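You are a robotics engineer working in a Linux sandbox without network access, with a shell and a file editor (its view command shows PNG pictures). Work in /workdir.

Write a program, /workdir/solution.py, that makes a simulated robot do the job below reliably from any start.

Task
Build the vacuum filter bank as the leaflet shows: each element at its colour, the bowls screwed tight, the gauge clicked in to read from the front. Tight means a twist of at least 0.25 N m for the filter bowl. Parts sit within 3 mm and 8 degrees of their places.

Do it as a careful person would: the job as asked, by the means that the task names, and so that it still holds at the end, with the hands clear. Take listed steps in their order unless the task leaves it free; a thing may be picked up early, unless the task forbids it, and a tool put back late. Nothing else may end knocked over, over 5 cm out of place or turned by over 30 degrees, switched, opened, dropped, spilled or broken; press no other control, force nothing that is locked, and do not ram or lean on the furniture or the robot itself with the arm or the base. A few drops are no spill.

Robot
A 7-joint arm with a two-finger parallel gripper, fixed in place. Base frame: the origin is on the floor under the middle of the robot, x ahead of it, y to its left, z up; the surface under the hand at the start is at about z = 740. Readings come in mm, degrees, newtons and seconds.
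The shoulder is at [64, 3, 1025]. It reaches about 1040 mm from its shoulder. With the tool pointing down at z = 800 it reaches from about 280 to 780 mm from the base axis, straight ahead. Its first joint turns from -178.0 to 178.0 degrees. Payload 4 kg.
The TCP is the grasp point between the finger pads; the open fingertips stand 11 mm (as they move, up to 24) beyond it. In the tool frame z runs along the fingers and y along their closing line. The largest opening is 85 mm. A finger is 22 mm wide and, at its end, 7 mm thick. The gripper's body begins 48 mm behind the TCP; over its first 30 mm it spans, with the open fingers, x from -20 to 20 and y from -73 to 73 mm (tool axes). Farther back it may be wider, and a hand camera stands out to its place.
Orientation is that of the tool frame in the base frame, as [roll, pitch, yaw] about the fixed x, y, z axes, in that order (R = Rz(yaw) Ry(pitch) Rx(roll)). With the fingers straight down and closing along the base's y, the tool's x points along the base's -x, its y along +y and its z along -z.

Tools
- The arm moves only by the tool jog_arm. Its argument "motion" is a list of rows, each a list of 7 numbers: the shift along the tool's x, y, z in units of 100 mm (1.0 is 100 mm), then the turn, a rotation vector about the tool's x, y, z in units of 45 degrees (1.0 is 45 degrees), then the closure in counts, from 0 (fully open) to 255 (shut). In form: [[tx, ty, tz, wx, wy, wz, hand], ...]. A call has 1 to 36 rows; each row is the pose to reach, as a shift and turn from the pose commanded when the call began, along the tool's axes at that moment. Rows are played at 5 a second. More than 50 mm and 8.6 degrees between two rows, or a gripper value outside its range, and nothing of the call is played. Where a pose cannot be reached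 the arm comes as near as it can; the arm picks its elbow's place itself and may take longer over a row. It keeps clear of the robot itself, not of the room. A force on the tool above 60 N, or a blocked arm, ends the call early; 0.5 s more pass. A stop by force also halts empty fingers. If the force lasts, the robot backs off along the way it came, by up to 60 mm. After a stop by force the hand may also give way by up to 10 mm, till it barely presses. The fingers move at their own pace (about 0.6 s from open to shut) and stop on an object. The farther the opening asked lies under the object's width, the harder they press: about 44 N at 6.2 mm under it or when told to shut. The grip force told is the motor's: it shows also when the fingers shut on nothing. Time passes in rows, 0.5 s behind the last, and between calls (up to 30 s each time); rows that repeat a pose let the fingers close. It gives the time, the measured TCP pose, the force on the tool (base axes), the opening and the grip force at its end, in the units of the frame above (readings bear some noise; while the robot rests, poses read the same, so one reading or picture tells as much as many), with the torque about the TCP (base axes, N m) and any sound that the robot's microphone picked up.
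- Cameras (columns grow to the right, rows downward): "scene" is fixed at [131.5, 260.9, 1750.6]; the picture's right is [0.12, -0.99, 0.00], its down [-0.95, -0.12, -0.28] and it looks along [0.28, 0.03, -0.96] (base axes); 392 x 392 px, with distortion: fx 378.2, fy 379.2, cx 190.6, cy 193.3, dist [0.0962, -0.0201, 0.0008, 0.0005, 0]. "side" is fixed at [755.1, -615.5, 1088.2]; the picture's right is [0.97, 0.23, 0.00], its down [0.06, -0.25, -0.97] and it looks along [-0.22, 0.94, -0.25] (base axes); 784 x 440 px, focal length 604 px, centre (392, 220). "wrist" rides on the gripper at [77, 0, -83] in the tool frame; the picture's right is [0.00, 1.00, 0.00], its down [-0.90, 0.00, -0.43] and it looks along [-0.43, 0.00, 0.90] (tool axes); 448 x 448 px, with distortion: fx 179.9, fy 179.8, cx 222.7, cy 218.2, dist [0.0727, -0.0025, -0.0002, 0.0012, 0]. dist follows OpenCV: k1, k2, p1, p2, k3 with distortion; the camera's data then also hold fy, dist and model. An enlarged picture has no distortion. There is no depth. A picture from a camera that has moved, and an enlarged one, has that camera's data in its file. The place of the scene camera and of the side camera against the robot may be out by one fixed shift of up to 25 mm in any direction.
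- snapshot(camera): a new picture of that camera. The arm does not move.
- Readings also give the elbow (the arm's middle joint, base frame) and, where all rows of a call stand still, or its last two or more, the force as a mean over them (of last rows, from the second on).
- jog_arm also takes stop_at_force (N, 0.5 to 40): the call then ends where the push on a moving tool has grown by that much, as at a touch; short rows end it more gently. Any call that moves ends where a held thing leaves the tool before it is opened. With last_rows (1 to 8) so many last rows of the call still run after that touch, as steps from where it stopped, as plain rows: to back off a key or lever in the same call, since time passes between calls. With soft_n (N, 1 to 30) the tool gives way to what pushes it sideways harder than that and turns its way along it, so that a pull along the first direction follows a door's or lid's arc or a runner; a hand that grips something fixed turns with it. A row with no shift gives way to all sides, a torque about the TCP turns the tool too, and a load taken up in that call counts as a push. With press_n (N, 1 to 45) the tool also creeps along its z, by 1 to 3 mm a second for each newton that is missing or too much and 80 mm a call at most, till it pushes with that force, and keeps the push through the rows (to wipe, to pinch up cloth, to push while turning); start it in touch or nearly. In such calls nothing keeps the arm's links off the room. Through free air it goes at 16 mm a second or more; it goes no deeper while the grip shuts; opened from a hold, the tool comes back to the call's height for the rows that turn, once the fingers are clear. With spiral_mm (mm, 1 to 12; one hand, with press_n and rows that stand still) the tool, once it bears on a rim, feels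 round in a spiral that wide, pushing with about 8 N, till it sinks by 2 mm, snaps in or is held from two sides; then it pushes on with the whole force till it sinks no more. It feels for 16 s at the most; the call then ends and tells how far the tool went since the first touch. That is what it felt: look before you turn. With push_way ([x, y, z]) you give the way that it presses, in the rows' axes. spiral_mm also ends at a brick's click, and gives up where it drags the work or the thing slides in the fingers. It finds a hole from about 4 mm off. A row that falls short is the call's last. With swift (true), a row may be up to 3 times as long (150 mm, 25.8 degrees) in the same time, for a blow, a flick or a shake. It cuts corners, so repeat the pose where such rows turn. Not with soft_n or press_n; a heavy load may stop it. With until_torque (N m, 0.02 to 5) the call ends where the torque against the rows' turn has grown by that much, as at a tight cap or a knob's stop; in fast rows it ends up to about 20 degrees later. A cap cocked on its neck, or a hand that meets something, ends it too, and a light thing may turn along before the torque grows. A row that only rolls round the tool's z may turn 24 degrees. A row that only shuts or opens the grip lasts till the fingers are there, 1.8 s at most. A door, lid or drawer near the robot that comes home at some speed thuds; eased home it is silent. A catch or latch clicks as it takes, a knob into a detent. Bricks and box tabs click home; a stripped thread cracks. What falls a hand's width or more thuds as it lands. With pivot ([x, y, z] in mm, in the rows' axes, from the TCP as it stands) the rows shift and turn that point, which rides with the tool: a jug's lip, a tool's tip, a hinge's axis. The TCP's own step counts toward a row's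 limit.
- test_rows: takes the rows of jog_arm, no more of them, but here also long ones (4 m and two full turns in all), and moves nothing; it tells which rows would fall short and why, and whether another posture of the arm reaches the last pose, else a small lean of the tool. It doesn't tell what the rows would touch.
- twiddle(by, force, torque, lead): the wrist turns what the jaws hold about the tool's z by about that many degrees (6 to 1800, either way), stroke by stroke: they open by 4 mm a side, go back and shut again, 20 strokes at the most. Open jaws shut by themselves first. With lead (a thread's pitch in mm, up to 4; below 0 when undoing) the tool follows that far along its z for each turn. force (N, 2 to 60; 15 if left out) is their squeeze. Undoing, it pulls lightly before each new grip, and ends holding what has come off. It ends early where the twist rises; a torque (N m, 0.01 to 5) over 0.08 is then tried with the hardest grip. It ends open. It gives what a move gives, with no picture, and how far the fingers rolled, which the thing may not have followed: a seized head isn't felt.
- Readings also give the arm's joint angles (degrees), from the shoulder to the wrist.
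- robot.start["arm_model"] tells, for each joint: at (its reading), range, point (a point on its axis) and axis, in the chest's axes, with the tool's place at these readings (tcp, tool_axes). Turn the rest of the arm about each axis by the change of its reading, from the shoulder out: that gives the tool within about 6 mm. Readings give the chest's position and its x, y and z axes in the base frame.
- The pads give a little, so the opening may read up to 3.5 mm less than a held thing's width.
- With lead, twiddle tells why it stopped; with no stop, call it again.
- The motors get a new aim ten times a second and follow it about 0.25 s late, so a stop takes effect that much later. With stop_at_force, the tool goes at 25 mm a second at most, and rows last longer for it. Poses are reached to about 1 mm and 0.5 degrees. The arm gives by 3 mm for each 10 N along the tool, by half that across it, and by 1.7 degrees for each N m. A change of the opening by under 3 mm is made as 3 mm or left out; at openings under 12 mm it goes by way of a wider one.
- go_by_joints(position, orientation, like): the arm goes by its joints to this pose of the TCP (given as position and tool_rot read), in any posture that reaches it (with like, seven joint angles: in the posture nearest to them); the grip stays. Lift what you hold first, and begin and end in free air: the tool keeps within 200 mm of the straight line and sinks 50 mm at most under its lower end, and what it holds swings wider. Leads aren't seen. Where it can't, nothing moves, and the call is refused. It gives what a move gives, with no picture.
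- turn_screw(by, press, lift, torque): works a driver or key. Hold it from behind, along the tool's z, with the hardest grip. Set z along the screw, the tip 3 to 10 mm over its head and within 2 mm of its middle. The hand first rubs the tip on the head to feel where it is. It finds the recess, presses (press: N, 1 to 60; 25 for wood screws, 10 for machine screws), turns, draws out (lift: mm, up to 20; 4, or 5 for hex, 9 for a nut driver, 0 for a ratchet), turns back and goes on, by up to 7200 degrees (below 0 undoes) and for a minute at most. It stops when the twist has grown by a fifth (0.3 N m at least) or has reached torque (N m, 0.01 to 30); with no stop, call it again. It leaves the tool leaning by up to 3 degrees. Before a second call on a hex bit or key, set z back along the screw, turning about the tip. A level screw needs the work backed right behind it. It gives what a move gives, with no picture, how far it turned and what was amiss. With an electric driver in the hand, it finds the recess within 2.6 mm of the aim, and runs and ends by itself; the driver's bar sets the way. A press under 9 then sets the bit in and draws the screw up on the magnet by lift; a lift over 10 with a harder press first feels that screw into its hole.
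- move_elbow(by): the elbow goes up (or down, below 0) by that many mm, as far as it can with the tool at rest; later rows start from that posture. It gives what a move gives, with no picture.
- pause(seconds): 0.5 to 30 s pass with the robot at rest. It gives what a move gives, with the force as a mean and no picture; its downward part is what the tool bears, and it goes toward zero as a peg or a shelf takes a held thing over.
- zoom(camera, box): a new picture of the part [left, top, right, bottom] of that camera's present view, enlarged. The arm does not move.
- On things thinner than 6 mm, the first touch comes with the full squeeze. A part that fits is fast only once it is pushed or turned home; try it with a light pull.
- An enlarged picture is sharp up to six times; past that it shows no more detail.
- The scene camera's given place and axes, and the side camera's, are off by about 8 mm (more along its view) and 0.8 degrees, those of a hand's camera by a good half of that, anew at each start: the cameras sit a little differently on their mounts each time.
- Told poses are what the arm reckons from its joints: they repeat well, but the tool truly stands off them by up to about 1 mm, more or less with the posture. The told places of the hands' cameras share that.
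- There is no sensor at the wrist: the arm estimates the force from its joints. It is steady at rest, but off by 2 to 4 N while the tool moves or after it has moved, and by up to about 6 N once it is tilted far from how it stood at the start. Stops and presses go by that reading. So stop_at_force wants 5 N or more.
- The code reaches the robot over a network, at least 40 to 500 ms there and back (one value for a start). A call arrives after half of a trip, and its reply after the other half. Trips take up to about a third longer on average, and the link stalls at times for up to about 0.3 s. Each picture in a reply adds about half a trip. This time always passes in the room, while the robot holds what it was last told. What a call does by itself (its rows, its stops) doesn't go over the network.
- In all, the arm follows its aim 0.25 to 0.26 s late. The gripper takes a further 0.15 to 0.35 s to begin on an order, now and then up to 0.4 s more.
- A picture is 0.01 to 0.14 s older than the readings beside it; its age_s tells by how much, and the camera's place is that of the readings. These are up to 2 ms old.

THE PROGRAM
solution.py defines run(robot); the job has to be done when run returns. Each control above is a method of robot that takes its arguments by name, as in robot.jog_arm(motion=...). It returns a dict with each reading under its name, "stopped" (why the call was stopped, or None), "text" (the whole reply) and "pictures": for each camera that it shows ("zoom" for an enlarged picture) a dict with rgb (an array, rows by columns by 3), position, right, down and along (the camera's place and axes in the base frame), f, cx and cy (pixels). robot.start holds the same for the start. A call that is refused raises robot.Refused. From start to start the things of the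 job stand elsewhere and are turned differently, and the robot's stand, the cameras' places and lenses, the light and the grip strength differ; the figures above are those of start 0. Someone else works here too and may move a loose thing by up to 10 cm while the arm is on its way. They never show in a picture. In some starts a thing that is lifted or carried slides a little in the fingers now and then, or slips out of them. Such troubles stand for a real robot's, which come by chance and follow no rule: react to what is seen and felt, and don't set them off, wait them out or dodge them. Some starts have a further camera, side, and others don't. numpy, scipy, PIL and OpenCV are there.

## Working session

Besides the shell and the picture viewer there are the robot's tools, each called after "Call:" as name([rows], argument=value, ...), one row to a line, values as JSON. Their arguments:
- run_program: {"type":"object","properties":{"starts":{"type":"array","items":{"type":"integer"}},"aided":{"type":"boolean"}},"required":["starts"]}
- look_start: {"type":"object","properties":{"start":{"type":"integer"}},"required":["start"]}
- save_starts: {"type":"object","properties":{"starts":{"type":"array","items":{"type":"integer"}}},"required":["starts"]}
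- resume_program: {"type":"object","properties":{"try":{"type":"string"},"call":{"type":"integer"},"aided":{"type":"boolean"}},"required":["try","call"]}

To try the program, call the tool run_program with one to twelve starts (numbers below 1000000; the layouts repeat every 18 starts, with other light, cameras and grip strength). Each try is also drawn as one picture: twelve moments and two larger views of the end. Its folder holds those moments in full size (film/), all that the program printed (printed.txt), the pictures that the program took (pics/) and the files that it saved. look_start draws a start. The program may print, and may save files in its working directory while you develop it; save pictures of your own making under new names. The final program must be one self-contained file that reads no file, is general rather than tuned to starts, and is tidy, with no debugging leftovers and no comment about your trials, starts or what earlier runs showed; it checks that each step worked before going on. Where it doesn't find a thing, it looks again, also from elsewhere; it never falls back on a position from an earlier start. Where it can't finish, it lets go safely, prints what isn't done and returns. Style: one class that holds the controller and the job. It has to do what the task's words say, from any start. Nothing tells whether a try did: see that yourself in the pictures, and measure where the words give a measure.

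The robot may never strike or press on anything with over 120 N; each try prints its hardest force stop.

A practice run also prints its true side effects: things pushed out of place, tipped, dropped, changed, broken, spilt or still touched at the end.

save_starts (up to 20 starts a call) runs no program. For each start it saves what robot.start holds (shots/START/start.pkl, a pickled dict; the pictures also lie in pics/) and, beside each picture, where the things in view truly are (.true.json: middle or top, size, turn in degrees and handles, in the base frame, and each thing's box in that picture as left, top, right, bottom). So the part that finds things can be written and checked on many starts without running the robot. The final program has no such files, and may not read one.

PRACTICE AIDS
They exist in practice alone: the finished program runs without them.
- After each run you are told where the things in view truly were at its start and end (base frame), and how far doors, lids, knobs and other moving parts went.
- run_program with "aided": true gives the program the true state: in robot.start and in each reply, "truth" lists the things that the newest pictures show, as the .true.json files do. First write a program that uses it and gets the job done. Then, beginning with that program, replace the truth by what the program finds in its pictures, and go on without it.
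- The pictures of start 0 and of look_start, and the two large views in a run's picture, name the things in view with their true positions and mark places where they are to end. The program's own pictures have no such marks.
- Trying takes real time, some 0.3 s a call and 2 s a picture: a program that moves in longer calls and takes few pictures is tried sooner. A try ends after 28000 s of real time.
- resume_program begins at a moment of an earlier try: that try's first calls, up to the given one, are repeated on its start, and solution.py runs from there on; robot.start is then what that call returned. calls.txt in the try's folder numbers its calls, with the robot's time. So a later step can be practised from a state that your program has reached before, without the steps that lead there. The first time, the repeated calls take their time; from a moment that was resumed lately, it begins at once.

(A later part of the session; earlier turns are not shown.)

```bash
cd /workdir; ls; ls src; wc -l src/*.py
```

```text
base.py
build.py
dev.py
devlog.py
exp1.py
exp10.py
exp2.py
exp3.py
exp4.py
exp5.py
exp6.py
exp7.py
exp8.py
exp9.py
m1.py
m2.py
m3.py
meas.py
mont.py
off.py
par_man.pkl
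pics
runs
shots
show.py
show_truth.py
solution.py
src
start0
t1.py
t10.py
t11.py
t12.py
t2.py
t3.py
t4.py
t5.py
t6.py
t7.py
t8.py
t9.py
truth.py
v
10_geom.py
20_cam.py
30_edges.py
40_models.py
45_parts.py
50_find.py
60_arm.py
65_grip.py
70_job.py
75_scene.py
80_handle.py
85_fit.py
   56 src/10_geom.py
   54 src/20_cam.py
  259 src/30_edges.py
   40 src/40_models.py
   56 src/45_parts.py
  177 src/50_find.py
  158 src/60_arm.py
   60 src/65_grip.py
  163 src/70_job.py
  150 src/75_scene.py
  162 src/80_handle.py
   36 src/85_fit.py
 1371 total
```

```bash
cd /workdir; cat src/60_arm.py src/65_grip.py src/70_job.py
```

```text
# ---------------------------------------------------------------- the hand and the arm

POINT_DOWN = pose(np.diag([1.0, -1.0, -1.0]))
FULL_OPENING = 85.2


def counts_for(opening):
    return float(np.clip((FULL_OPENING - opening) / 0.3335, 0, 255))


def tip_reach(opening):
    """How far the fingertips stand beyond the TCP; they swing forward as they shut."""
    return 11.0 + math.sqrt(57.5 ** 2 - (37.0 - (85.4 - opening) / 2) ** 2) - 44.0


def hand_boxes(opening):
    """The hand in the tool frame: (low corner, high corner, margin wanted round it)."""
    h, tip = opening / 2, tip_reach(opening)
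    finger = [(11, h, h + 7, tip - 38, tip, 0.0), (8, h + 7, h + 13.5, tip - 38, tip - 5, 0.5),
              (14, h - 1, h + 31, tip - 58, tip - 38, 1.5), (19.5, max(h - 16, 0), max(h + 30, 52), -72, tip - 54, 3.0)]
    boxes = [((-x, min(s * y0, s * y1), z0), (x, max(s * y0, s * y1), z1), margin)
             for x, y0, y1, z0, z1, margin in finger for s in (-1, 1)]
    return boxes + [((-20, -70, -108), (20, 70, -62), 4.0), ((-54, -38, -140), (38, 38, -92), 5.0),
                    ((64, -15, -114), (100, 15, -80), 6.0), ((38, -49, -172), (78, 49, -138), 6.0)]


def hand_shape(opening):
    """What of the hand can stand in the hand camera's way."""
    return make_shape(boxes=[box[:2] for box in hand_boxes(opening)[:-2]])


def finger_sides(opening):
    """The long edges of the fingertips' pale sides, which face the hand camera."""
    h, tip = opening / 2, tip_reach(opening)
    return make_shape(boxes=[((0, 0, -200), (1, 1, -199))],
                      lines=[((11, s * (h + y), tip - 34), (11, s * (h + y), tip - 1)) for s in (-1, 1) for y in (1.5, 6.8)])


def box_points(low, high, spacing):
    grid = np.stack(np.meshgrid(*(np.linspace(a, b, 1 + math.ceil((b - a) / spacing)) for a, b in zip(low, high))), -1)
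    grid = grid.reshape(-1, 3)
    return grid[(np.isclose(grid, low) | np.isclose(grid, high)).any(1)]


@functools.lru_cache(maxsize=None)
def hand_balls(opening):
    """The hand and the wrist as balls in the tool frame: rows of x, y, z, radius."""
    balls = [(0, 0, z, 52.0) for z in range(-170, -331, -40)]
    for low, high, margin in hand_boxes(opening):
        balls += [(*point, margin) for point in box_points(low, high, 4.5 + 3.0 * margin)]
    return np.array(balls, float)


def shape_distance(shape, points):
    """Distance of points (in the shape's frame) from the shape; below nil inside it."""
    distance = np.full(len(points), np.inf)
    for x, y, r, bottom, top in np.concatenate([shape.cylinders, shape.glass]):
        out = np.hypot(points[:, 0] - x, points[:, 1] - y) - r
        over = np.abs(points[:, 2] - (bottom + top) / 2) - (top - bottom) / 2
        distance = np.minimum(distance, np.hypot(np.maximum(out, 0), np.maximum(over, 0))
                              + np.minimum(np.maximum(out, over), 0))
    for low, high in shape.boxes:
        out = np.abs(points - (low + high) / 2) - (high - low) / 2
        distance = np.minimum(distance, np.linalg.norm(np.maximum(out, 0), axis=1) + np.minimum(out.max(1), 0))
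    return distance


def clearance(balls, poses, things, enough=20.0):
    """The least gap, up to enough, between balls carried through poses and the things (shape, pose)."""
    points = np.concatenate([apply(T, balls[:, :3]) for T in poses])
    radii = np.tile(balls[:, 3], len(poses))
    least = enough
    for shape, T in things:
        local = apply(inverse(T), points)
        near = np.all(np.abs(local - shape.bounds.mean(0)) - radii[:, None] < np.ptp(shape.bounds, axis=0) / 2 + least, 1)
        if near.any():
            least = min(least, float((shape_distance(shape, local[near]) - radii[near]).min()))
    return least


def arm_measures(start):
    """Shoulder place, link lengths and joint ranges from the robot's own arm model."""
    model, chest = start["arm_model"], np.array(start["chest position"], float)
    points = np.array(model["point"] + [model["tcp"]], float)
    upper, fore, hand = (np.linalg.norm(points[b] - points[a]) for a, b in ((1, 3), (3, 5), (5, 7)))
    return Record(shoulder=chest + (*points[0, :2], points[1, 2]), upper=upper, fore=fore, hand=hand,
                  ranges=np.array(model["range"], float))


def postures(arm, tools):
    """For tool poses: the easiest elbow-up joint angles, and their strain (infinite where out of reach)."""
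    tools = np.asarray(tools).reshape(-1, 4, 4)
    wrist = tools[:, :3, 3] - arm.hand * tools[:, :3, 2] - arm.shoulder
    span = np.linalg.norm(wrist, axis=1)
    bend = np.arccos(np.clip((span ** 2 - arm.upper ** 2 - arm.fore ** 2) / (2 * arm.upper * arm.fore), -1, 1))
    lift = np.arccos(wrist[:, 2] / span) - np.arctan2(arm.fore * np.sin(bend), arm.upper + arm.fore * np.cos(bend))
    swing = np.arctan2(wrist[:, 1], wrist[:, 0])
    upright = Rotation.from_euler("ZY", np.stack([swing, lift], 1))
    elbow = Rotation.from_rotvec(bend[:, None] * (0, 1, 0))
    best, least = np.zeros((len(tools), 7)), np.full(len(tools), np.inf)
    for swivel in (0, -15, 15, -30, 30):
        upper = Rotation.from_rotvec(unit(wrist) * math.radians(swivel)) * upright
        u = upper.as_matrix()
        w = (upper * elbow).inv().as_matrix() @ tools[:, :3, :3] * (-1, -1, 1)
        back = np.where(u[:, 0, 2] * np.cos(swing) + u[:, 1, 2] * np.sin(swing) < 0, -1.0, 1.0)
        q = np.degrees(np.stack([
            np.arctan2(back * u[:, 1, 2], back * u[:, 0, 2]), back * np.arccos(np.clip(u[:, 2, 2], -1, 1)),
            -np.arctan2(back * u[:, 2, 1], -back * u[:, 2, 0]), bend, -np.arctan2(w[:, 1, 2], w[:, 0, 2]),
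            np.arccos(np.clip(w[:, 2, 2], -1, 1)), -np.arctan2(w[:, 2, 1], -w[:, 2, 0])], 1))
        room = np.minimum(q - arm.ranges[:, 0], arm.ranges[:, 1] - q) - (20, 10, 20, 6, 40, 6, 20)
        room = np.column_stack([room, q[:, 5] - 12, q[:, 3] - 17])
        strain = ((np.maximum(1 - room / 25, 0) ** 2).sum(1) * 1.5 + (q[:, 6] / 130) ** 2 + (q[:, 4] / 120) ** 2
                  + (swivel / 25) ** 2)
        strain = np.where(room.min(1) < 0, np.inf, strain)
        better = strain < least
        best[better], least[better] = q[better], strain[better]
    return best, least


def stance(arm, T):
    """A tool pose as bearing and distance from the shoulder, height, lean (two angles) and spin."""
    offset = T[:3, 3] - arm.shoulder
    local = turn(z=-heading(offset)) @ pose(T[:3, :3]) @ POINT_DOWN
    lean = unit(np.cross(UP, local[:3, 2])) * angle_between(UP, local[:3, 2])
    spin = heading((turn(*-lean) @ local)[:3, 0])
    return np.array([heading(offset), np.hypot(*offset[:2]), T[2, 3], lean[0], lean[1], spin])


def stance_pose(arm, bearing, distance, height, lean_x=0.0, lean_y=0.0, spin=0.0):
    return (shift(*arm.shoulder[:2]) @ turn(z=bearing) @ shift(distance, 0, height)
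            @ turn(lean_x, lean_y) @ turn(z=spin) @ POINT_DOWN)


def within_reach(arm, T):
    """The pose drawn in toward the robot as far as the arm's length demands."""
    wrist = T[:3, 3] - arm.hand * T[:3, 2] - arm.shoulder
    allowed = math.sqrt(max((arm.upper + arm.fore - 6.0) ** 2 - wrist[2] ** 2, 0.0))
    return shift(*-unit(wrist[:2]) * max(np.hypot(*wrist[:2]) - allowed, 0.0)) @ T


def between(A, B, f):
    """The pose a fraction f of the way from A to B."""
    move, rotation = twist_of(inverse(A) @ B)
    return A @ shift(*(f * move)) @ turn(*(f * rotation))


def pace(way, step):
    """Poses along a way, one for each row, at most step mm apart, starting and ending gently."""
    legs = [twist_of(inverse(A) @ B) for A, B in zip(way, way[1:])]
    marks = np.cumsum([0.0] + [max(np.linalg.norm(move) / step, np.linalg.norm(rotation) / 7.5, 1e-6)
                               for move, rotation in legs])
    speeds = np.ones(max(1, math.ceil(marks[-1])))
    if marks[-1] > 2:
        speeds = np.concatenate([[0.35, 0.7], speeds[2:], [0.7, 0.35]])
    rows = np.interp(np.cumsum(speeds) / speeds.sum() * marks[-1], marks, np.arange(len(way)))
    return [between(way[k], way[k + 1], at - k) for at in rows for k in [min(int(at), len(way) - 2)]]


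# ---------------------------------------------------------------- ways to hold a part

PAD_HALF_WIDTH, PAD_LENGTH = 11.0, 36.0
JAW_PLAY, SQUEEZE, APPROACH = 11.0, 7.5, 85.0
STEEPEST = 77.0
RING_WALL = 9.0


def make_grip(T, width, cost, lean=0.0, short=0.0, slack=0.0):
    """A way to hold a part: the tool's pose in the part's frame and the width between the pads.

    lean: of the fingers from the part's axis.  short: how far over its seat the part has to be let go.
    slack: how far the rounded fingertips may seem to reach into what the part rests on.
    """
    return Record(pose=T, width=width, cost=cost, lean=lean, short=short, slack=slack, play=min(JAW_PLAY, width - 1.5))


def ring_grips():
    """A ring is taken by its wall, so that it stays round: on its stand with the outer finger slanting under it."""
    def by_wall(side, tilt, depth):
        return (shift(z=RING.height / 2) @ POINT_DOWN @ shift(y=23.3 * side) @ turn(x=tilt * side)
                @ shift(y=-1.5 * side, z=depth - tip_reach(RING_WALL)))

    return [grip for side in (-1, 1) for grip in (make_grip(by_wall(side, 32.0, 5.3), RING_WALL, 0.0, short=11.5, slack=4.0),
                                                  make_grip(by_wall(side, 0.0, 2.2), RING_WALL, 3.0, short=25.5, slack=0.5))]


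def grips_for(kind):
    """Ways to take a part."""
    if kind is RING:
        return ring_grips()
    low, high = kind.wall
    axis, tips, grips = np.linspace(low, high, 50)[:, None] * UP, tip_reach(kind.width), []
    for lean, (rank, (at, depth)) in itertools.product(range(-150, 151, 15), enumerate(kind.bites)):
        T = shift(z=at) @ turn(y=lean) @ POINT_DOWN @ shift(z=depth - tips)
        x, _, z = apply(inverse(T), axis).T
        on_pad = (np.abs(x) < PAD_HALF_WIDTH) & (z < tips) & (z > tips - PAD_LENGTH)
        if on_pad.mean() >= min(10.0 / (high - low), 0.75):
            grips.append(make_grip(T, kind.width, 0.5 * rank, abs(lean)))
    return grips


def slant(tool):
    """How far the fingers point off straight down."""
    return angle_between(tool[:3, 2], -UP)


def presenting(kind, in_hand, lying=False):
    """The tool pose that stands a held part on the origin, or lays it there."""
    axis = (POINT_DOWN @ in_hand)[:3, 2]
    goal = unit(axis * (1, 1, 0)) if lying else UP
    tool = turn(*unit(np.cross(axis, goal)) * angle_between(axis, goal)) @ POINT_DOWN
    return set_on_origin(kind, tool @ in_hand) @ tool


def facing_hand(kind, in_hand):
    """A held part's pose, named so that a part with like ends has its top toward the hand."""
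    return in_hand @ kind.other_way if kind.either_way and in_hand[2, 2] > 0 else in_hand


# ---------------------------------------------------------------- the job

TABLE = make_shape(boxes=[((-1500, -1500, -60), (1500, 1500, 0))])
COLUMN = make_shape(cylinders=[(0, 0, 150, -1100, -200), (0, 0, 80, -200, 150)])
CARRY_Z = TABLE_Z + 125.0
SAFE_Z = TABLE_Z + 380.0
SQUINT = -6.0
SURVEY_SPOTS = ([(-330, 10), (330, 10), (0, -10)], [(-480, -40), (-380, 240), (-60, 130)],
                [(380, 240), (560, 0)], [(-280, -170), (280, -170)], [(-700, 100), (-560, 400), (640, 300)])


class FilterBankBuilder:
    """Drives the arm and builds the filter bank.  A step that fails raises RuntimeError and is tried anew."""

    def __init__(self, robot):
        self.robot = robot
        self.arm = arm_measures(robot.start)
        self.jaws = self.camera_seat = np.eye(4)
        self.note(robot.start)
        self.opening = FULL_OPENING
        self.lens = robot.start["pictures"]["wrist"]
        self.mount = inverse(self.tool) @ told_camera(self.lens)
        self.manifold = self.labels = None
        self.surroundings = [(TABLE, shift(z=TABLE_Z)), (COLUMN, shift(*self.arm.shoulder))]
        self.boards, self.fittings, self.leaflet = [], [], []
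        self.parts = []
        self.held = self.retreat = None
        self.thorough = False

    # ------------------------------------------------------------ moving

    def note(self, reply):
        """Take in the readings of a reply; gives why its call was stopped, or None."""
        self.reply = reply
        told = pose(Rotation.from_euler("xyz", reply["tool_rot"], degrees=True).as_matrix(), reply["position"])
        self.tool = told @ self.jaws
        self.width = reply["gripper_width"]
        return reply["stopped"]

    def play(self, poses, **options):
        """Take the tool through poses, a row for each; gives why it stopped short, or None."""
        origin = self.tool
        while poses:
            twists = [twist_of(self.jaws @ inverse(origin) @ T @ inverse(self.jaws)) for T in poses[:36]]
            rows = [[*(move / 100), *(rotation / 45), counts_for(self.opening)] for move, rotation
                    in itertools.takewhile(lambda twist: np.linalg.norm(twist[1]) < 165, twists)]
            stop = self.note(self.robot.jog_arm(motion=np.array(rows).tolist(), **options))
            if stop or "out of reach" in self.reply["text"]:
                return stop or "out of reach"
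            origin, poses = poses[len(rows) - 1], poses[len(rows):]
        return None

    def move(self, *way, step=30.0):
        """A free move along a way that ends at rest."""
        stop = self.play(pace([self.tool, *way], step) + [way[-1]] * 2)
        if stop:
            raise RuntimeError(f"a move ended early ({stop})")

    def feel(self, target, force=8.0, step=4.0):
        """Move slowly toward a pose; tells whether something was touched on the way."""
        return bool(self.play(pace([self.tool, target], step) + [target], stop_at_force=force))

    def set_jaws(self, opening):
        self.opening = min(opening, FULL_OPENING)
        return self.play([self.tool] * 2)

    def things(self, but=None):
        """All that the hand has to keep off, as shapes and poses."""
        return self.surroundings + self.leaflet + self.fixtures() + self.standing(but)

    def standing(self, but=None):
        return [(part.kind.shape, part.pose) for part in self.parts if part is not but and part is not self.held]

    def fixtures(self):
        return self.boards + self.fittings + ([] if self.manifold is None else [(MANIFOLD, self.manifold)])

    def bulk(self):
        """The hand and what it holds, as balls in the tool frame."""
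        balls = hand_balls(round(self.width))
        if self.held:
            points = apply(self.held.in_hand, self.held.kind.skin)
            balls = np.concatenate([balls, np.column_stack([points, np.zeros(len(points))])])
        return balls

    def easiest(self, poses, costs, room):
        """The number of the best pose, by its cost, the arm's strain and room(number) in mm; None if none will do."""
        costs = np.asarray(costs) + postures(self.arm, poses)[1]
        best, least = None, np.inf
        for k in np.argsort(costs):
            if costs[k] >= least:
                break
            gap = room(k)
            total = costs[k] + 4.0 * max(0.0, 1.0 - gap / 8.0) ** 2
            if gap > 0 and total < least:
                best, least = k, total
        return best

    def route(self, target):
        """A clear way to a pose: up to the carrying height, round the robot's axis and down."""
        balls, start, end = self.bulk(), stance(self.arm, self.tool), stance(self.arm, target)
        count = 2 + int(np.abs((end - start) / (3, 30, 30, 8, 8, 8)).max())

        def raised(T, floor):
            return shift(z=max(0.0, floor - (apply(T, balls[:, :3])[:, 2] - balls[:, 3]).min())) @ T

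        for floor, inward in ((CARRY_Z, 0), (CARRY_Z, 80), (CARRY_Z, 160), (CARRY_Z + 70, 80), (CARRY_Z + 160, 0)):
            way = []
            for f in np.linspace(0, 1, count + inward // 20):
                at = start + f * (end - start)
                at[1] = max(at[1] - inward * math.sin(math.pi * f) ** 0.5, min(at[1], 380.0))
                way.append(within_reach(self.arm, raised(stance_pose(self.arm, *at), floor)))
            ends = min(clearance(balls, [T], self.things()) for T in (way[0], way[-1]))
            if clearance(balls, way, self.things()) >= np.clip(ends - 1.0, 2.0, 15.0):
                return way + [target]
        raise RuntimeError("no clear way")

    def travel(self, target):
        self.move(*self.route(target), step=30.0 if self.held else 42.0)

    def unfold(self):
        """Rise, and bring the arm into its easiest posture with the hand camera on the far side."""
        self.move(shift(z=max(SAFE_Z - self.tool[2, 3], 1.0)) @ self.tool)
        bearing = float(np.clip(stance(self.arm, self.tool)[0], -30, 30))
        target = stance_pose(self.arm, bearing, 400.0, SAFE_Z)
        self.note(self.robot.go_by_joints(position=target[:3, 3].tolist(), orientation=[180.0, 0.0, bearing],
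                                          like=postures(self.arm, target)[0][0].tolist()))

    # ------------------------------------------------------------ looking

    def view_of(self, picture):
        view = make_view(picture, told_camera(picture) @ self.camera_seat)
        view.told = told_camera(picture)
        view.tool = view.camera @ inverse(self.mount)
        view.hand = (hand_shape(self.width), view.tool)
        return view

    def snapshot(self):
        return self.view_of(self.robot.snapshot(camera="wrist")["pictures"]["wrist"])

    def zoom(self, point, size):
        """An enlarged view of the hand camera, size mm wide at the point."""
        x, y, depth = apply(inverse(self.tool @ self.mount), point)
        flat, limit = np.array([x, y]) / depth, min(np.shape(self.lens["rgb"])[:2])
        middle = (self.lens["cx"], self.lens["cy"]) + self.lens["f"] * flat * (1 + self.lens["dist"][0] * flat @ flat)
        side = int(np.clip(self.lens["f"] * size / depth, limit / 6, limit))
        left, top = (int(v) for v in np.clip(middle - side / 2, 0, limit - side))
        return self.view_of(self.robot.zoom(camera="wrist", box=[left, top, left + side, top + side])["pictures"]["zoom"])

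    def look(self, point, size, distance, lean=(0.0, 0.0), spin=0.0):
        """Bring the camera over a point, as near to the given lean and spin as is easy, and take a view."""
        camera = turn(y=SQUINT) @ shift(0, 0, -distance) @ turn(y=-SQUINT) @ shift(*-self.mount[:3, 3])
        frame = shift(*point) @ turn(z=heading(point - self.arm.shoulder))
        changes = np.array(list(itertools.product((0, -15, 15), (0, -12, -24, -36, 12), (0, -30, 30, -60, 60, -90, 90))))
        options = [frame @ turn(*(lean + change[:2])) @ turn(z=spin + change[2]) @ POINT_DOWN @ camera
                   for change in changes]
        k = self.easiest(options, np.abs(changes) @ (1 / 8, 1 / 8, 1 / 25),
                         lambda k: clearance(self.bulk(), [options[k]], self.things(), 30.0) - 18.0)
        if k is None:
            raise RuntimeError("no place to look from")
        self.travel(options[k])
        return self.zoom(point, size)
```

```bash
cd /workdir; cat src/80_handle.py src/85_fit.py; cat exp9.py; cat devlog.py
```

```text
    # ------------------------------------------------------------ taking and setting down

    def room(self, poses, openings, part):
        """The gap round the hand in these poses; fixed things, whose places are sure, may come nearer."""
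        balls = np.concatenate([hand_balls(round(opening)) for opening in openings])
        fixed = clearance(balls, poses, self.surroundings + self.fixtures(), 4.0) - 0.3
        return min(clearance(balls, poses, self.leaflet + self.standing(part), 10.0) - 1.5, 3.0 * fixed)

    def plan_grip(self, part, seat):
        """The best grip for a part: along its axis if it can go to its seat so, else one to set it up by."""
        kind = part.kind
        ends = [np.eye(4), kind.other_way] if kind.either_way else [np.eye(4)]
        spins = [turn(z=heading(part.pose[2, :3]) + spin) for spin in range(0, 360, 15)]
        grips = []
        for spin, end, grip in itertools.product(spins, ends, grips_for(kind)):
            grip = Record(**{**vars(grip), "pose": spin @ end @ grip.pose, "direct": grip.lean == 0})
            tool = part.pose @ grip.pose
            if slant(tool) > STEEPEST or abs(tool[2, 1]) > (0.8 if grip.direct else 0.2):
                continue
            if grip.direct and kind is GAUGE:
                grip.direct = part.dial_read and self.seating(part, grip, inverse(grip.pose), seat) is not None
            if not grip.direct:
                grip.cost += 12.0 + (grip.lean / 50) ** 2 if grip.lean < STEEPEST else 24.0 + ((grip.lean - 90) / 50) ** 2
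            grip.cost += (slant(tool) / 40) ** 2
            grips.append(grip)
        tools = [part.pose @ grip.pose for grip in grips]

        def room(k):
            grip, opening = grips[k], grips[k].width + grips[k].play
            way = [tools[k] @ shift(z=-back) for back in (grip.slack, 15, 30, 50, APPROACH)] + [shift(z=40) @ tools[k]]
            gap = min(self.room(way, [opening], part), self.room(way[:1], [grip.width], part))
            if gap <= 0 or (kind is not RING and clearance(hand_balls(round(opening)), way[:1], [(kind.shape, part.pose)]) < 1):
                return 0.0
            return gap if grip.direct or self.staging(part, facing_hand(kind, inverse(grip.pose))) is not None else 0.0

        strain = postures(self.arm, [tool @ shift(z=-APPROACH) for tool in tools])[1]
        k = self.easiest(tools, [grip.cost for grip in grips] + 0.3 * strain, room)
        if k is None:
            raise RuntimeError(f"no way to take the {kind.name}")
        return grips[k]

    def pick(self, part, seat):
        """Take a part and lift it clear."""
        kind, grip = part.kind, self.plan_grip(part, seat)
        self.opening = grip.width + grip.play
        self.travel(part.pose @ grip.pose @ shift(z=-APPROACH))
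        self.confirm(part, self.zoom(middle_of(kind, part.pose), kind.size + 65.0))
        grasp = part.pose @ grip.pose
        self.retreat = self.tool
        if self.feel(grasp @ shift(z=-22.0)) or self.feel(grasp):
            self.parts.remove(part)
            raise RuntimeError(f"the hand met something on its way to the {kind.name}")
        self.set_jaws(grip.width - SQUEEZE)
        if abs(self.width - grip.width + 1.0) > 4.0:
            self.parts.remove(part)
            raise RuntimeError(f"the jaws did not shut on the {kind.name}")
        part.grip, part.in_hand = grip, facing_hand(kind, inverse(self.tool) @ part.pose)
        part.in_hand[1, 3] += middle_of(kind, inverse(grip.pose))[1] - middle_of(kind, part.in_hand)[1]
        self.held, self.retreat = part, None
        if self.feel(shift(z=25.0) @ self.tool, force=15.0):
            raise RuntimeError(f"the {kind.name} did not come up")

    def confirm(self, part, view):
        """Refine a part's pose by one more view; if it is no longer there, forget it."""
        kind, blockers = part.kind, self.blockers(but=part)
        T = settle(kind, part.pose, part.views + [view], blockers, (1.5, 1, 0.7, 0.6))
        if edge_support(kind.shape, T, view, blockers(view), 0.5) < 0.4:
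            self.parts.remove(part)
            raise RuntimeError(f"the {kind.name} is not where it was")
        spin = heading((inverse(T) @ part.pose)[:3, 0])
        part.pose = T @ turn(z=spin)

    def check_hold(self, view):
        """Measure how the held part sits in the jaws, between which it may have slid or swung."""
        part, kind = self.held, self.held.kind
        if self.width < part.grip.width - 5.0:
            raise RuntimeError(f"the {kind.name} has left the hand")
        view = Record(**{**vars(view), "camera": inverse(view.tool) @ view.camera})
        fingers, pads = [(view.hand[0], np.eye(4))], np.array([0.0, 0.0, tip_reach(part.grip.width) - 6.0])
        spread = (2, 0.25, 1, 5, 5, 5) if kind is RING else (3, 0.25, 3, 0.3, 5, 0.3)
        results = []
        for slide, swing in itertools.product((0, 3, 7, 12), (0, -9, 9, -22, 22)):
            down = view.tool[:3, :3].T @ -UP * (slide, 0, slide)
            T = shift(*(pads + down)) @ turn(y=swing) @ shift(*-pads) @ part.in_hand
            T = fit(kind.shape, T, [view], spread, (2.5, 1.5, 1, 0.7, 0.5), lambda _: fingers,
                    apply(inverse(T), pads))
            results.append((edge_support(kind.shape, T, view, fingers, 0.35) - (0.04 if slide or swing else 0.0), T))
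        support, T = max(results, key=lambda result: result[0])
        if support < 0.35:
            raise RuntimeError(f"the {kind.name} is not seen in the hand")
        part.in_hand = T
        return support

    def seating(self, part, grip, in_hand, seat):
        """The best tool pose that has a held part at a seat on the manifold, or None."""
        kind, home = part.kind, self.manifold @ seat
        tools = [home @ turn(z=spin) @ inverse(in_hand) for spin in ([0] if kind is GAUGE else range(0, 360, 15))]
        aside = [np.linalg.norm((apply(tool, self.mount[:3, 3]) - apply(self.manifold, (0, -60, 0)))[:2]) / 60
                 for tool in tools]
        k = self.easiest(tools, aside, lambda k: self.room(
            [shift(z=grip.short + up) @ tools[k] for up in (3, 20, 45)], [grip.width + grip.play], part))
        return None if k is None else tools[k]

    def free_spots(self, part, radius):
        """Level spots on the table or a board, between the fixed things, with nothing else within radius."""
        corners = np.concatenate([apply(T, [(x, y, 0) for x in shape.bounds[:, 0] for y in shape.bounds[:, 1]])
                                  for shape, T in self.fixtures()] + [[T[:3, 3]] for _, T in self.leaflet])
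        known = cv2.convexHull(corners[:, :2].astype(np.float32))
        grid = apply(self.manifold, list(itertools.product(range(-440, 441, 40), range(-140, 181, 40), [0])))
        spots = []
        for spot in grid:
            heights = ground(circle_points(*spot[:2], radius, 0, 12), self.fixtures())
            ball = np.array([[*spot[:2], heights[0] + 15.0, radius]])
            if (np.ptp(heights) < 0.5 and heights[0] < TABLE_Z + 10 and cv2.pointPolygonTest(known, spot[:2], True) > radius
                    and clearance(ball, [np.eye(4)], self.leaflet + self.fittings + self.standing(part)
                                  + [(MANIFOLD, self.manifold)]) > 12.0):
                spots.append((*spot[:2], heights[0]))
        return np.reshape(spots, (-1, 3))

    def staging(self, part, in_hand):
        """The best tool pose that sets a held part down within easy reach, upright if it can be; or None."""
        kind = part.kind
        lying = angle_between(in_hand[:3, 2], -UP) > STEEPEST + 6
        base = presenting(kind, in_hand, lying)
        spots = self.free_spots(part, max(kind.width, kind.height * lying) / 2 + 16.0)
        ease = (np.linalg.norm((spots - self.arm.shoulder)[:, :2], axis=1) - 500.0) ** 2 / 120 ** 2
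        ease += np.linalg.norm((spots - part.pose[:3, 3])[:, :2], axis=1) / 200
        choices = list(itertools.product(np.argsort(ease)[:25], range(0, 360, 20)))
        tools = [shift(*spots[k]) @ turn(z=spin) @ base for k, spin in choices]
        if not tools:
            return None

        def room(k):
            way = [shift(z=up) @ tools[k] for up in (0, 30, 60)] + [tools[k] @ shift(z=-back) for back in (25, 50)]
            return self.room(way, [kind.width + JAW_PLAY], part)

        k = self.easiest(tools, [ease[k] for k, _ in choices], room)
        return None if k is None else tools[k]

    def set_down(self):
        """Set the held part on a free spot, and find it there."""
        part, kind = self.held, self.held.kind
        tool = self.staging(part, part.in_hand)
        if tool is None:
            raise RuntimeError(f"no place to set the {kind.name} down")
        self.travel(shift(z=25.0) @ tool)
        planned = tool @ part.in_hand
        self.check_hold(self.zoom(apply(self.tool, middle_of(kind, part.in_hand)), kind.size + 50.0))
        tool = planned @ turn(z=heading((inverse(planned) @ tool @ part.in_hand)[:3, 0])) @ inverse(part.in_hand)
        self.move(shift(z=12.0) @ tool)
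        self.feel(shift(z=-3.0) @ tool, force=6.0, step=1.5)
        self.let_go()
        self.parts.remove(part)
        return self.examine(kind, middle_of(kind, planned))

    def let_go(self):
        """Open the jaws and draw the fingers back."""
        part, self.held = self.held, None
        part.pose = self.tool @ part.in_hand
        self.set_jaws(part.grip.width + part.grip.play)
        self.move(self.tool @ shift(z=-50.0), step=12.0)

    # ------------------------------------------------------------ fitting parts

    def track_manifold(self, view):
        """Refine the manifold's pose by a close view; the parts on it go along."""
        blockers = [view.hand] + self.standing() + ([(self.held.kind.shape, view.tool @ self.held.in_hand)] if self.held else [])
        T = fit(MANIFOLD, self.manifold, [view], (2, 2, 1.5, 0.01, 0.01, 0.5), (3, 2, 1.5, 1, 0.7, 0.6), lambda _: blockers)
        match = match_edges(MANIFOLD, T, view, blockers, 0.6)
        support = 0.0 if match is None else float(np.mean(match.weights))
        if support < 0.35:
            raise RuntimeError("the manifold is not where it was")
        for part in self.parts:
            if part.placed:
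                part.pose = T @ inverse(self.manifold) @ part.pose
        self.manifold = T
        return support

    def line_up(self, seat):
        """Bring the held part over its seat, by sight; gives the tool pose that has it home."""
        part, kind = self.held, self.held.kind
        lift = shift(z=(SPIGOT_TOP if kind is RING else kind.entry) - kind.seat + 10.0)
        tool = self.seating(part, part.grip, part.in_hand, seat)
        self.travel(shift(z=12.0) @ lift @ tool)
        for _ in range(4):
            view = self.zoom(apply(self.tool, middle_of(kind, part.in_hand)), 190.0)
            self.check_hold(view)
            self.track_manifold(view)
            home = self.manifold @ seat
            if kind is not GAUGE:
                home = home @ turn(z=heading((inverse(home) @ tool @ part.in_hand)[:3, 0]))
            tool = home @ inverse(part.in_hand)
            off, swing = twist_of(inverse(lift @ home) @ view.tool @ part.in_hand)
            if np.hypot(*off[:2]) < 1.5 and np.linalg.norm(swing) < 2.0 and off[2] < 5.0:
                return tool
            self.move(lift @ tool)
        raise RuntimeError(f"the {kind.name} does not keep its place in the hand")
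def rel(d,tool):
    m,r=twist_of(inverse(tool)@d.tool); return 'off %s rot %s F %s T %s w %s/%s'%(m.round(1).tolist(),r.round(1).tolist(),d.reply['force'],d.reply['ft_torque'],d.width,d.reply['gripper_force'])
def run(robot):
    d=restore(robot,'017_start10',88)
    try:
        d.calibrate_jaws()
        for p in d.parts: p.pose=settle(p.kind,p.pose,p.views,d.blockers(p)) if p.kind is not GAUGE else p.pose
        for kind in (RING,TUBE,ELEMENT):
            for k,x in enumerate(STATIONS if kind is not GAUGE else [SOCKET_X]):
                part=[p for p in d.parts if p.kind is kind and not p.placed and p.station in (None,k)][0]
                seat=shift(x,0,kind.seat)
                d.pick(part,seat); tool=d.line_up(seat)
                d.move(shift(z=kind.entry-kind.seat+(8 if kind is RING else 4))@tool); d.say('pre',rel(d,tool))
                t=d.feel(shift(z=part.grip.short if kind is RING else -2)@tool,8.0,2.5); d.say('in',t,rel(d,tool))
                if k==0 and kind is not RING:
                    for i in range(6):
                        d.play([shift(z=-1.5)@d.tool]*3); d.say(' push',rel(d,tool))
                        if d.reply['force'][2]>22: break
                    d.play([shift(z=4)@d.tool]*3); d.say(' relax',rel(d,tool))
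                if kind is RING:
                    d.let_go(); home=d.manifold@seat; d.zoom(home[:3,3],110)
                    tool=shift(*home[:3,3])@shift(z=5+tip_reach(43.5))@turn(z=heading(d.tool[:3,0]))@POINT_DOWN
                    d.opening=43.5; d.move(shift(z=40)@tool); d.move(shift(z=13)@tool); d.say('press0',rel(d,tool))
                    t=d.feel(shift(z=-4)@tool,10.0,2.5); d.say('press',t,rel(d,tool))
                    d.move(shift(z=50)@tool)
                else: d.let_go()
                part.placed=True; part.pose=d.manifold@seat
                v=d.zoom(middle_of(kind,part.pose),110); d.shots[-1]['tag']='after'
                T=settle(kind,part.pose,[v],d.blockers(part)); d.say('after',P(inverse(part.pose)@T),round(edge_support(kind.shape,T,v,d.blockers(part)(v),.5),2))
            checkpoint(d,kind.name)
    except Exception: traceback.print_exc()
    d.dump()
import pickle, time, traceback
def P(T): return '%s %s'%(np.round(T[:3,3],1).tolist(), np.round(twist_of(T)[1],1).tolist())
def overlay(view,items,scale=1):
    im=cv2.resize(np.clip(view.rgb*(150/np.percentile(view.rgb,85)),0,255).astype(np.uint8),None,fx=scale,fy=scale,interpolation=cv2.INTER_CUBIC)
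    for shape,T in items:
        Pt,Tn,vis=outline(shape,apply(inverse(T),view.camera[:3,3]))
        for u in project(view,apply(T,Pt[vis])):
            if np.abs(u).max()<5000: cv2.circle(im,tuple(int(round(x)) for x in (u+0.5)*scale-0.5),1,(255,0,255),-1)
    return im
class Dev(FilterBankBuilder):
    def __init__(self,robot):
        self.shots=[]; self.tag="start"; super().__init__(Counting(robot))
    def say(self,*a): print('[%5.0f #%d]'%(self.reply['time'],len(self.shots)-1),*a)
    def view_of(self,pic):
        v=super().view_of(pic); v.n=len(self.shots)
        self.shots.append(dict(pic=pic,width=self.width,tag=self.tag,manifold=self.manifold,boards=list(self.boards),parts=[(p.kind.name,p.pose,p.placed) for p in self.parts],held=self.held and (self.held.kind.name,self.held.in_hand))); return v
    def note(self,reply):
        r=super().note(reply)
        extra=[l for l in reply['text'].split('\n') if l.split(':')[0] not in ('time','position','tool_rot','force','ft_torque','gripper_width','gripper_force','joint angles','elbow','chest position','chest axes','mean force',"joints allow a turn about the tool's z of",'truth')]
        if (r or extra) and reply['time']>0: self.say('   !',reply['position'],'F',reply['force'],'w',reply['gripper_width'],' | '.join(extra)[:300] or r)
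        return r
    def move(self,*way,**k):
        try: super().move(*way,**k)
        finally:
            q=np.array(self.reply['joint angles']); w=postures(self.arm,self.tool)
            if np.abs(wrap(q-w[0][0])).max()>self.qlimit: self.say('   q',q.round().astype(int).tolist(),'want',w[0][0].round().astype(int).tolist(),stance(self.arm,self.tool).round().astype(int).tolist())
    qlimit=115
    def calibrate_camera(self):
        self.tag='cal'; super().calibrate_camera(); self.say('seat',P(self.camera_seat),'manifold',P(self.manifold))
    def locate_leaflet(self):
        self.tag='leaf'; super().locate_leaflet(); self.say('leaflet',[(T[:2,3].round(),round(heading(T[:3,0]))) for _,T in self.leaflet])
    def survey(self,kinds,first=None):
        self.tag='survey'; super().survey(kinds,first); self.say('survey: boards',[(s is RING_STANDS,T[:2,3].round()) for s,T in self.fittings],'lacking',[self.lacking(k) for k in (RING,TUBE,ELEMENT,BOWL,GAUGE)])
    def examine(self,kind,middle):
        self.tag='examine'; p=super().examine(kind,middle); self.tag='survey'
        self.say('examine',kind.name,middle.round(),'->',p and (middle_of(kind,p.pose).round(1).tolist(),'tilt',round(angle_between(p.pose[:3,2],UP),1),[round(edge_support(kind.shape,p.pose,v,self.blockers(p)(v),.5),2) for v in p.views],p.station,p.dial_read and round(heading(p.pose[:3,0]),1)))
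        return p
    def dump(self):
        pickle.dump(dict(shots=self.shots,seat=self.camera_seat,manifold=self.manifold,told_mount=self.mount@inverse(self.camera_seat),labels=self.labels,boards=self.boards,leaflet=self.leaflet,fittings=self.fittings),open('shots.pkl','wb'))
    def plan_grip(self,part,seat):
        t=time.process_time(); g=super().plan_grip(part,seat); self.say('grip',part.kind.name,'at',part.pose[:3,3].round(),'stance',stance(self.arm,part.pose@g.pose).round().astype(int).tolist(),'lean',g.lean,'w',g.width,g.direct,'%.1fs'%(time.process_time()-t)); return g
    def confirm(self,part,view):
        self.shots[-1]['tag']='confirm'; T=part.pose
        try: super().confirm(part,view)
        finally: self.say('confirm',round(edge_support(part.kind.shape,part.pose,view,self.blockers(part)(view),.5),2),P(inverse(T)@part.pose))
    def check_hold(self,view):
        self.shots[-1]['tag']='hold'; T=self.held.in_hand; s=super().check_hold(view); N=self.held.in_hand; self.shots[-1]['hold']=(self.held.kind.name,N)
        self.say('hold',round(s,2),'foot moved',(N[:3,3]-T[:3,3]).round(2).tolist(),'y',middle_of(self.held.kind,N)[1].round(2),'swing',twist_of(N@inverse(T))[1].round(1).tolist(),'w',self.width,self.reply['gripper_force']); return s
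    def track_manifold(self,view):
        T=self.manifold; s=super().track_manifold(view); self.say('track',round(s,2),P(inverse(T)@self.manifold),'tool-view',(self.tool[:3,3]-view.tool[:3,3]).round(2).tolist()); return s
    def calibrate_jaws(self):
        self.tag='jaws'; super().calibrate_jaws(); self.say('jaws',self.jaws[1,3].round(2))
    def state(self,tag):
        r=self.reply; self.say(tag,'p',r['position'],'rot',r['tool_rot'],'F',r['force'],'T',r['ft_torque'],'w',r['gripper_width'],r['gripper_force'])
CONST={id(v):k for k,v in dict(RING=RING,TUBE=TUBE,ELEMENT=ELEMENT,BOWL=BOWL,GAUGE=GAUGE,MANIFOLD=MANIFOLD,BOARD=BOARD,RING_STANDS=RING_STANDS,GAUGE_BLOCK=GAUGE_BLOCK,LEAFLET=LEAFLET,TABLE=TABLE,COLUMN=COLUMN).items()}
class Pk(pickle.Pickler):
    def persistent_id(self,o): return CONST.get(id(o))
class Upk(pickle.Unpickler):
    def persistent_load(self,k): return globals()[k]
class Counting:
    def __init__(self,robot,n=0): self.r=robot; self.n=n; self.log=[]; self.start=robot.start; self.Refused=robot.Refused
    def __getattr__(self,k):
        def f(**a):
            self.n+=1; r=getattr(self.r,k)(**a); self.log.append((round(a['motion'][-1][6],2) if 'motion' in a else 0,r.get('gripper_width'),r.get('gripper_force'))); return r
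        return f
def checkpoint(d,tag=''):
    Pk(open('ck_%d.pkl'%d.robot.n,'wb')).dump({k:v for k,v in vars(d).items() if k not in ('robot','shots')}); d.say('checkpoint',d.robot.n,tag)
def restore(robot,run,n):
    d=Dev.__new__(Dev); vars(d).update(Upk(open('/workdir/runs/%s/ck_%d.pkl'%(run,n),'rb')).load()); d.robot=Counting(robot,n); d.shots=[]
    if not hasattr(d,'mount'): d.mount=d.told_mount@d.camera_seat; d.jaws=np.eye(4)
    return d
def brief(d,tag):
    r=d.reply; print(tag,'z',r['position'][2],'Fz',r['force'][2],'w',r['gripper_width'],r['gripper_force'],(r['stopped'] or '')[:36])
def wc(c): return FULL_OPENING-c*0.3335
class Quiet(Dev):
    def say(self,*a): pass
def series(d,tag,n=6):
    out=[]
    for i in range(n):
        r=d.robot.pause(seconds=0.5); out.append('%.1f/%.1f'%(r['gripper_width'],r['gripper_force']))
    print(tag,' '.join(out))
def slid(d,T0):
    v=d.zoom(apply(d.tool,middle_of(RING,T0)),90); v=Record(**{**vars(v),'camera':inverse(v.tool)@v.camera}); f=[(v.hand[0],np.eye(4))]; R=[]
    for dz,sw in itertools.product((0,2,4,6,8),(0,-15,15)):
        T=shift(z=dz)@T0@shift(z=2.5)@turn(*(T0[:3,:3].T@(0,sw,0)))@shift(z=-2.5); T=fit(RING.shape,T,[v],(3,1,3,4,8,4),(2,1.5,1,.7,.5),lambda _:f,RING.middle); R.append((edge_support(RING.shape,T,v,f,.35),T))
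    s,T=max(R,key=lambda r:r[0]); return '%.2f mid %s ax %s w %.1f/%.1f'%(s,middle_of(RING,T).round(1).tolist(),np.degrees(T[:2,2]).round().tolist(),d.width,d.reply['gripper_force'])
```

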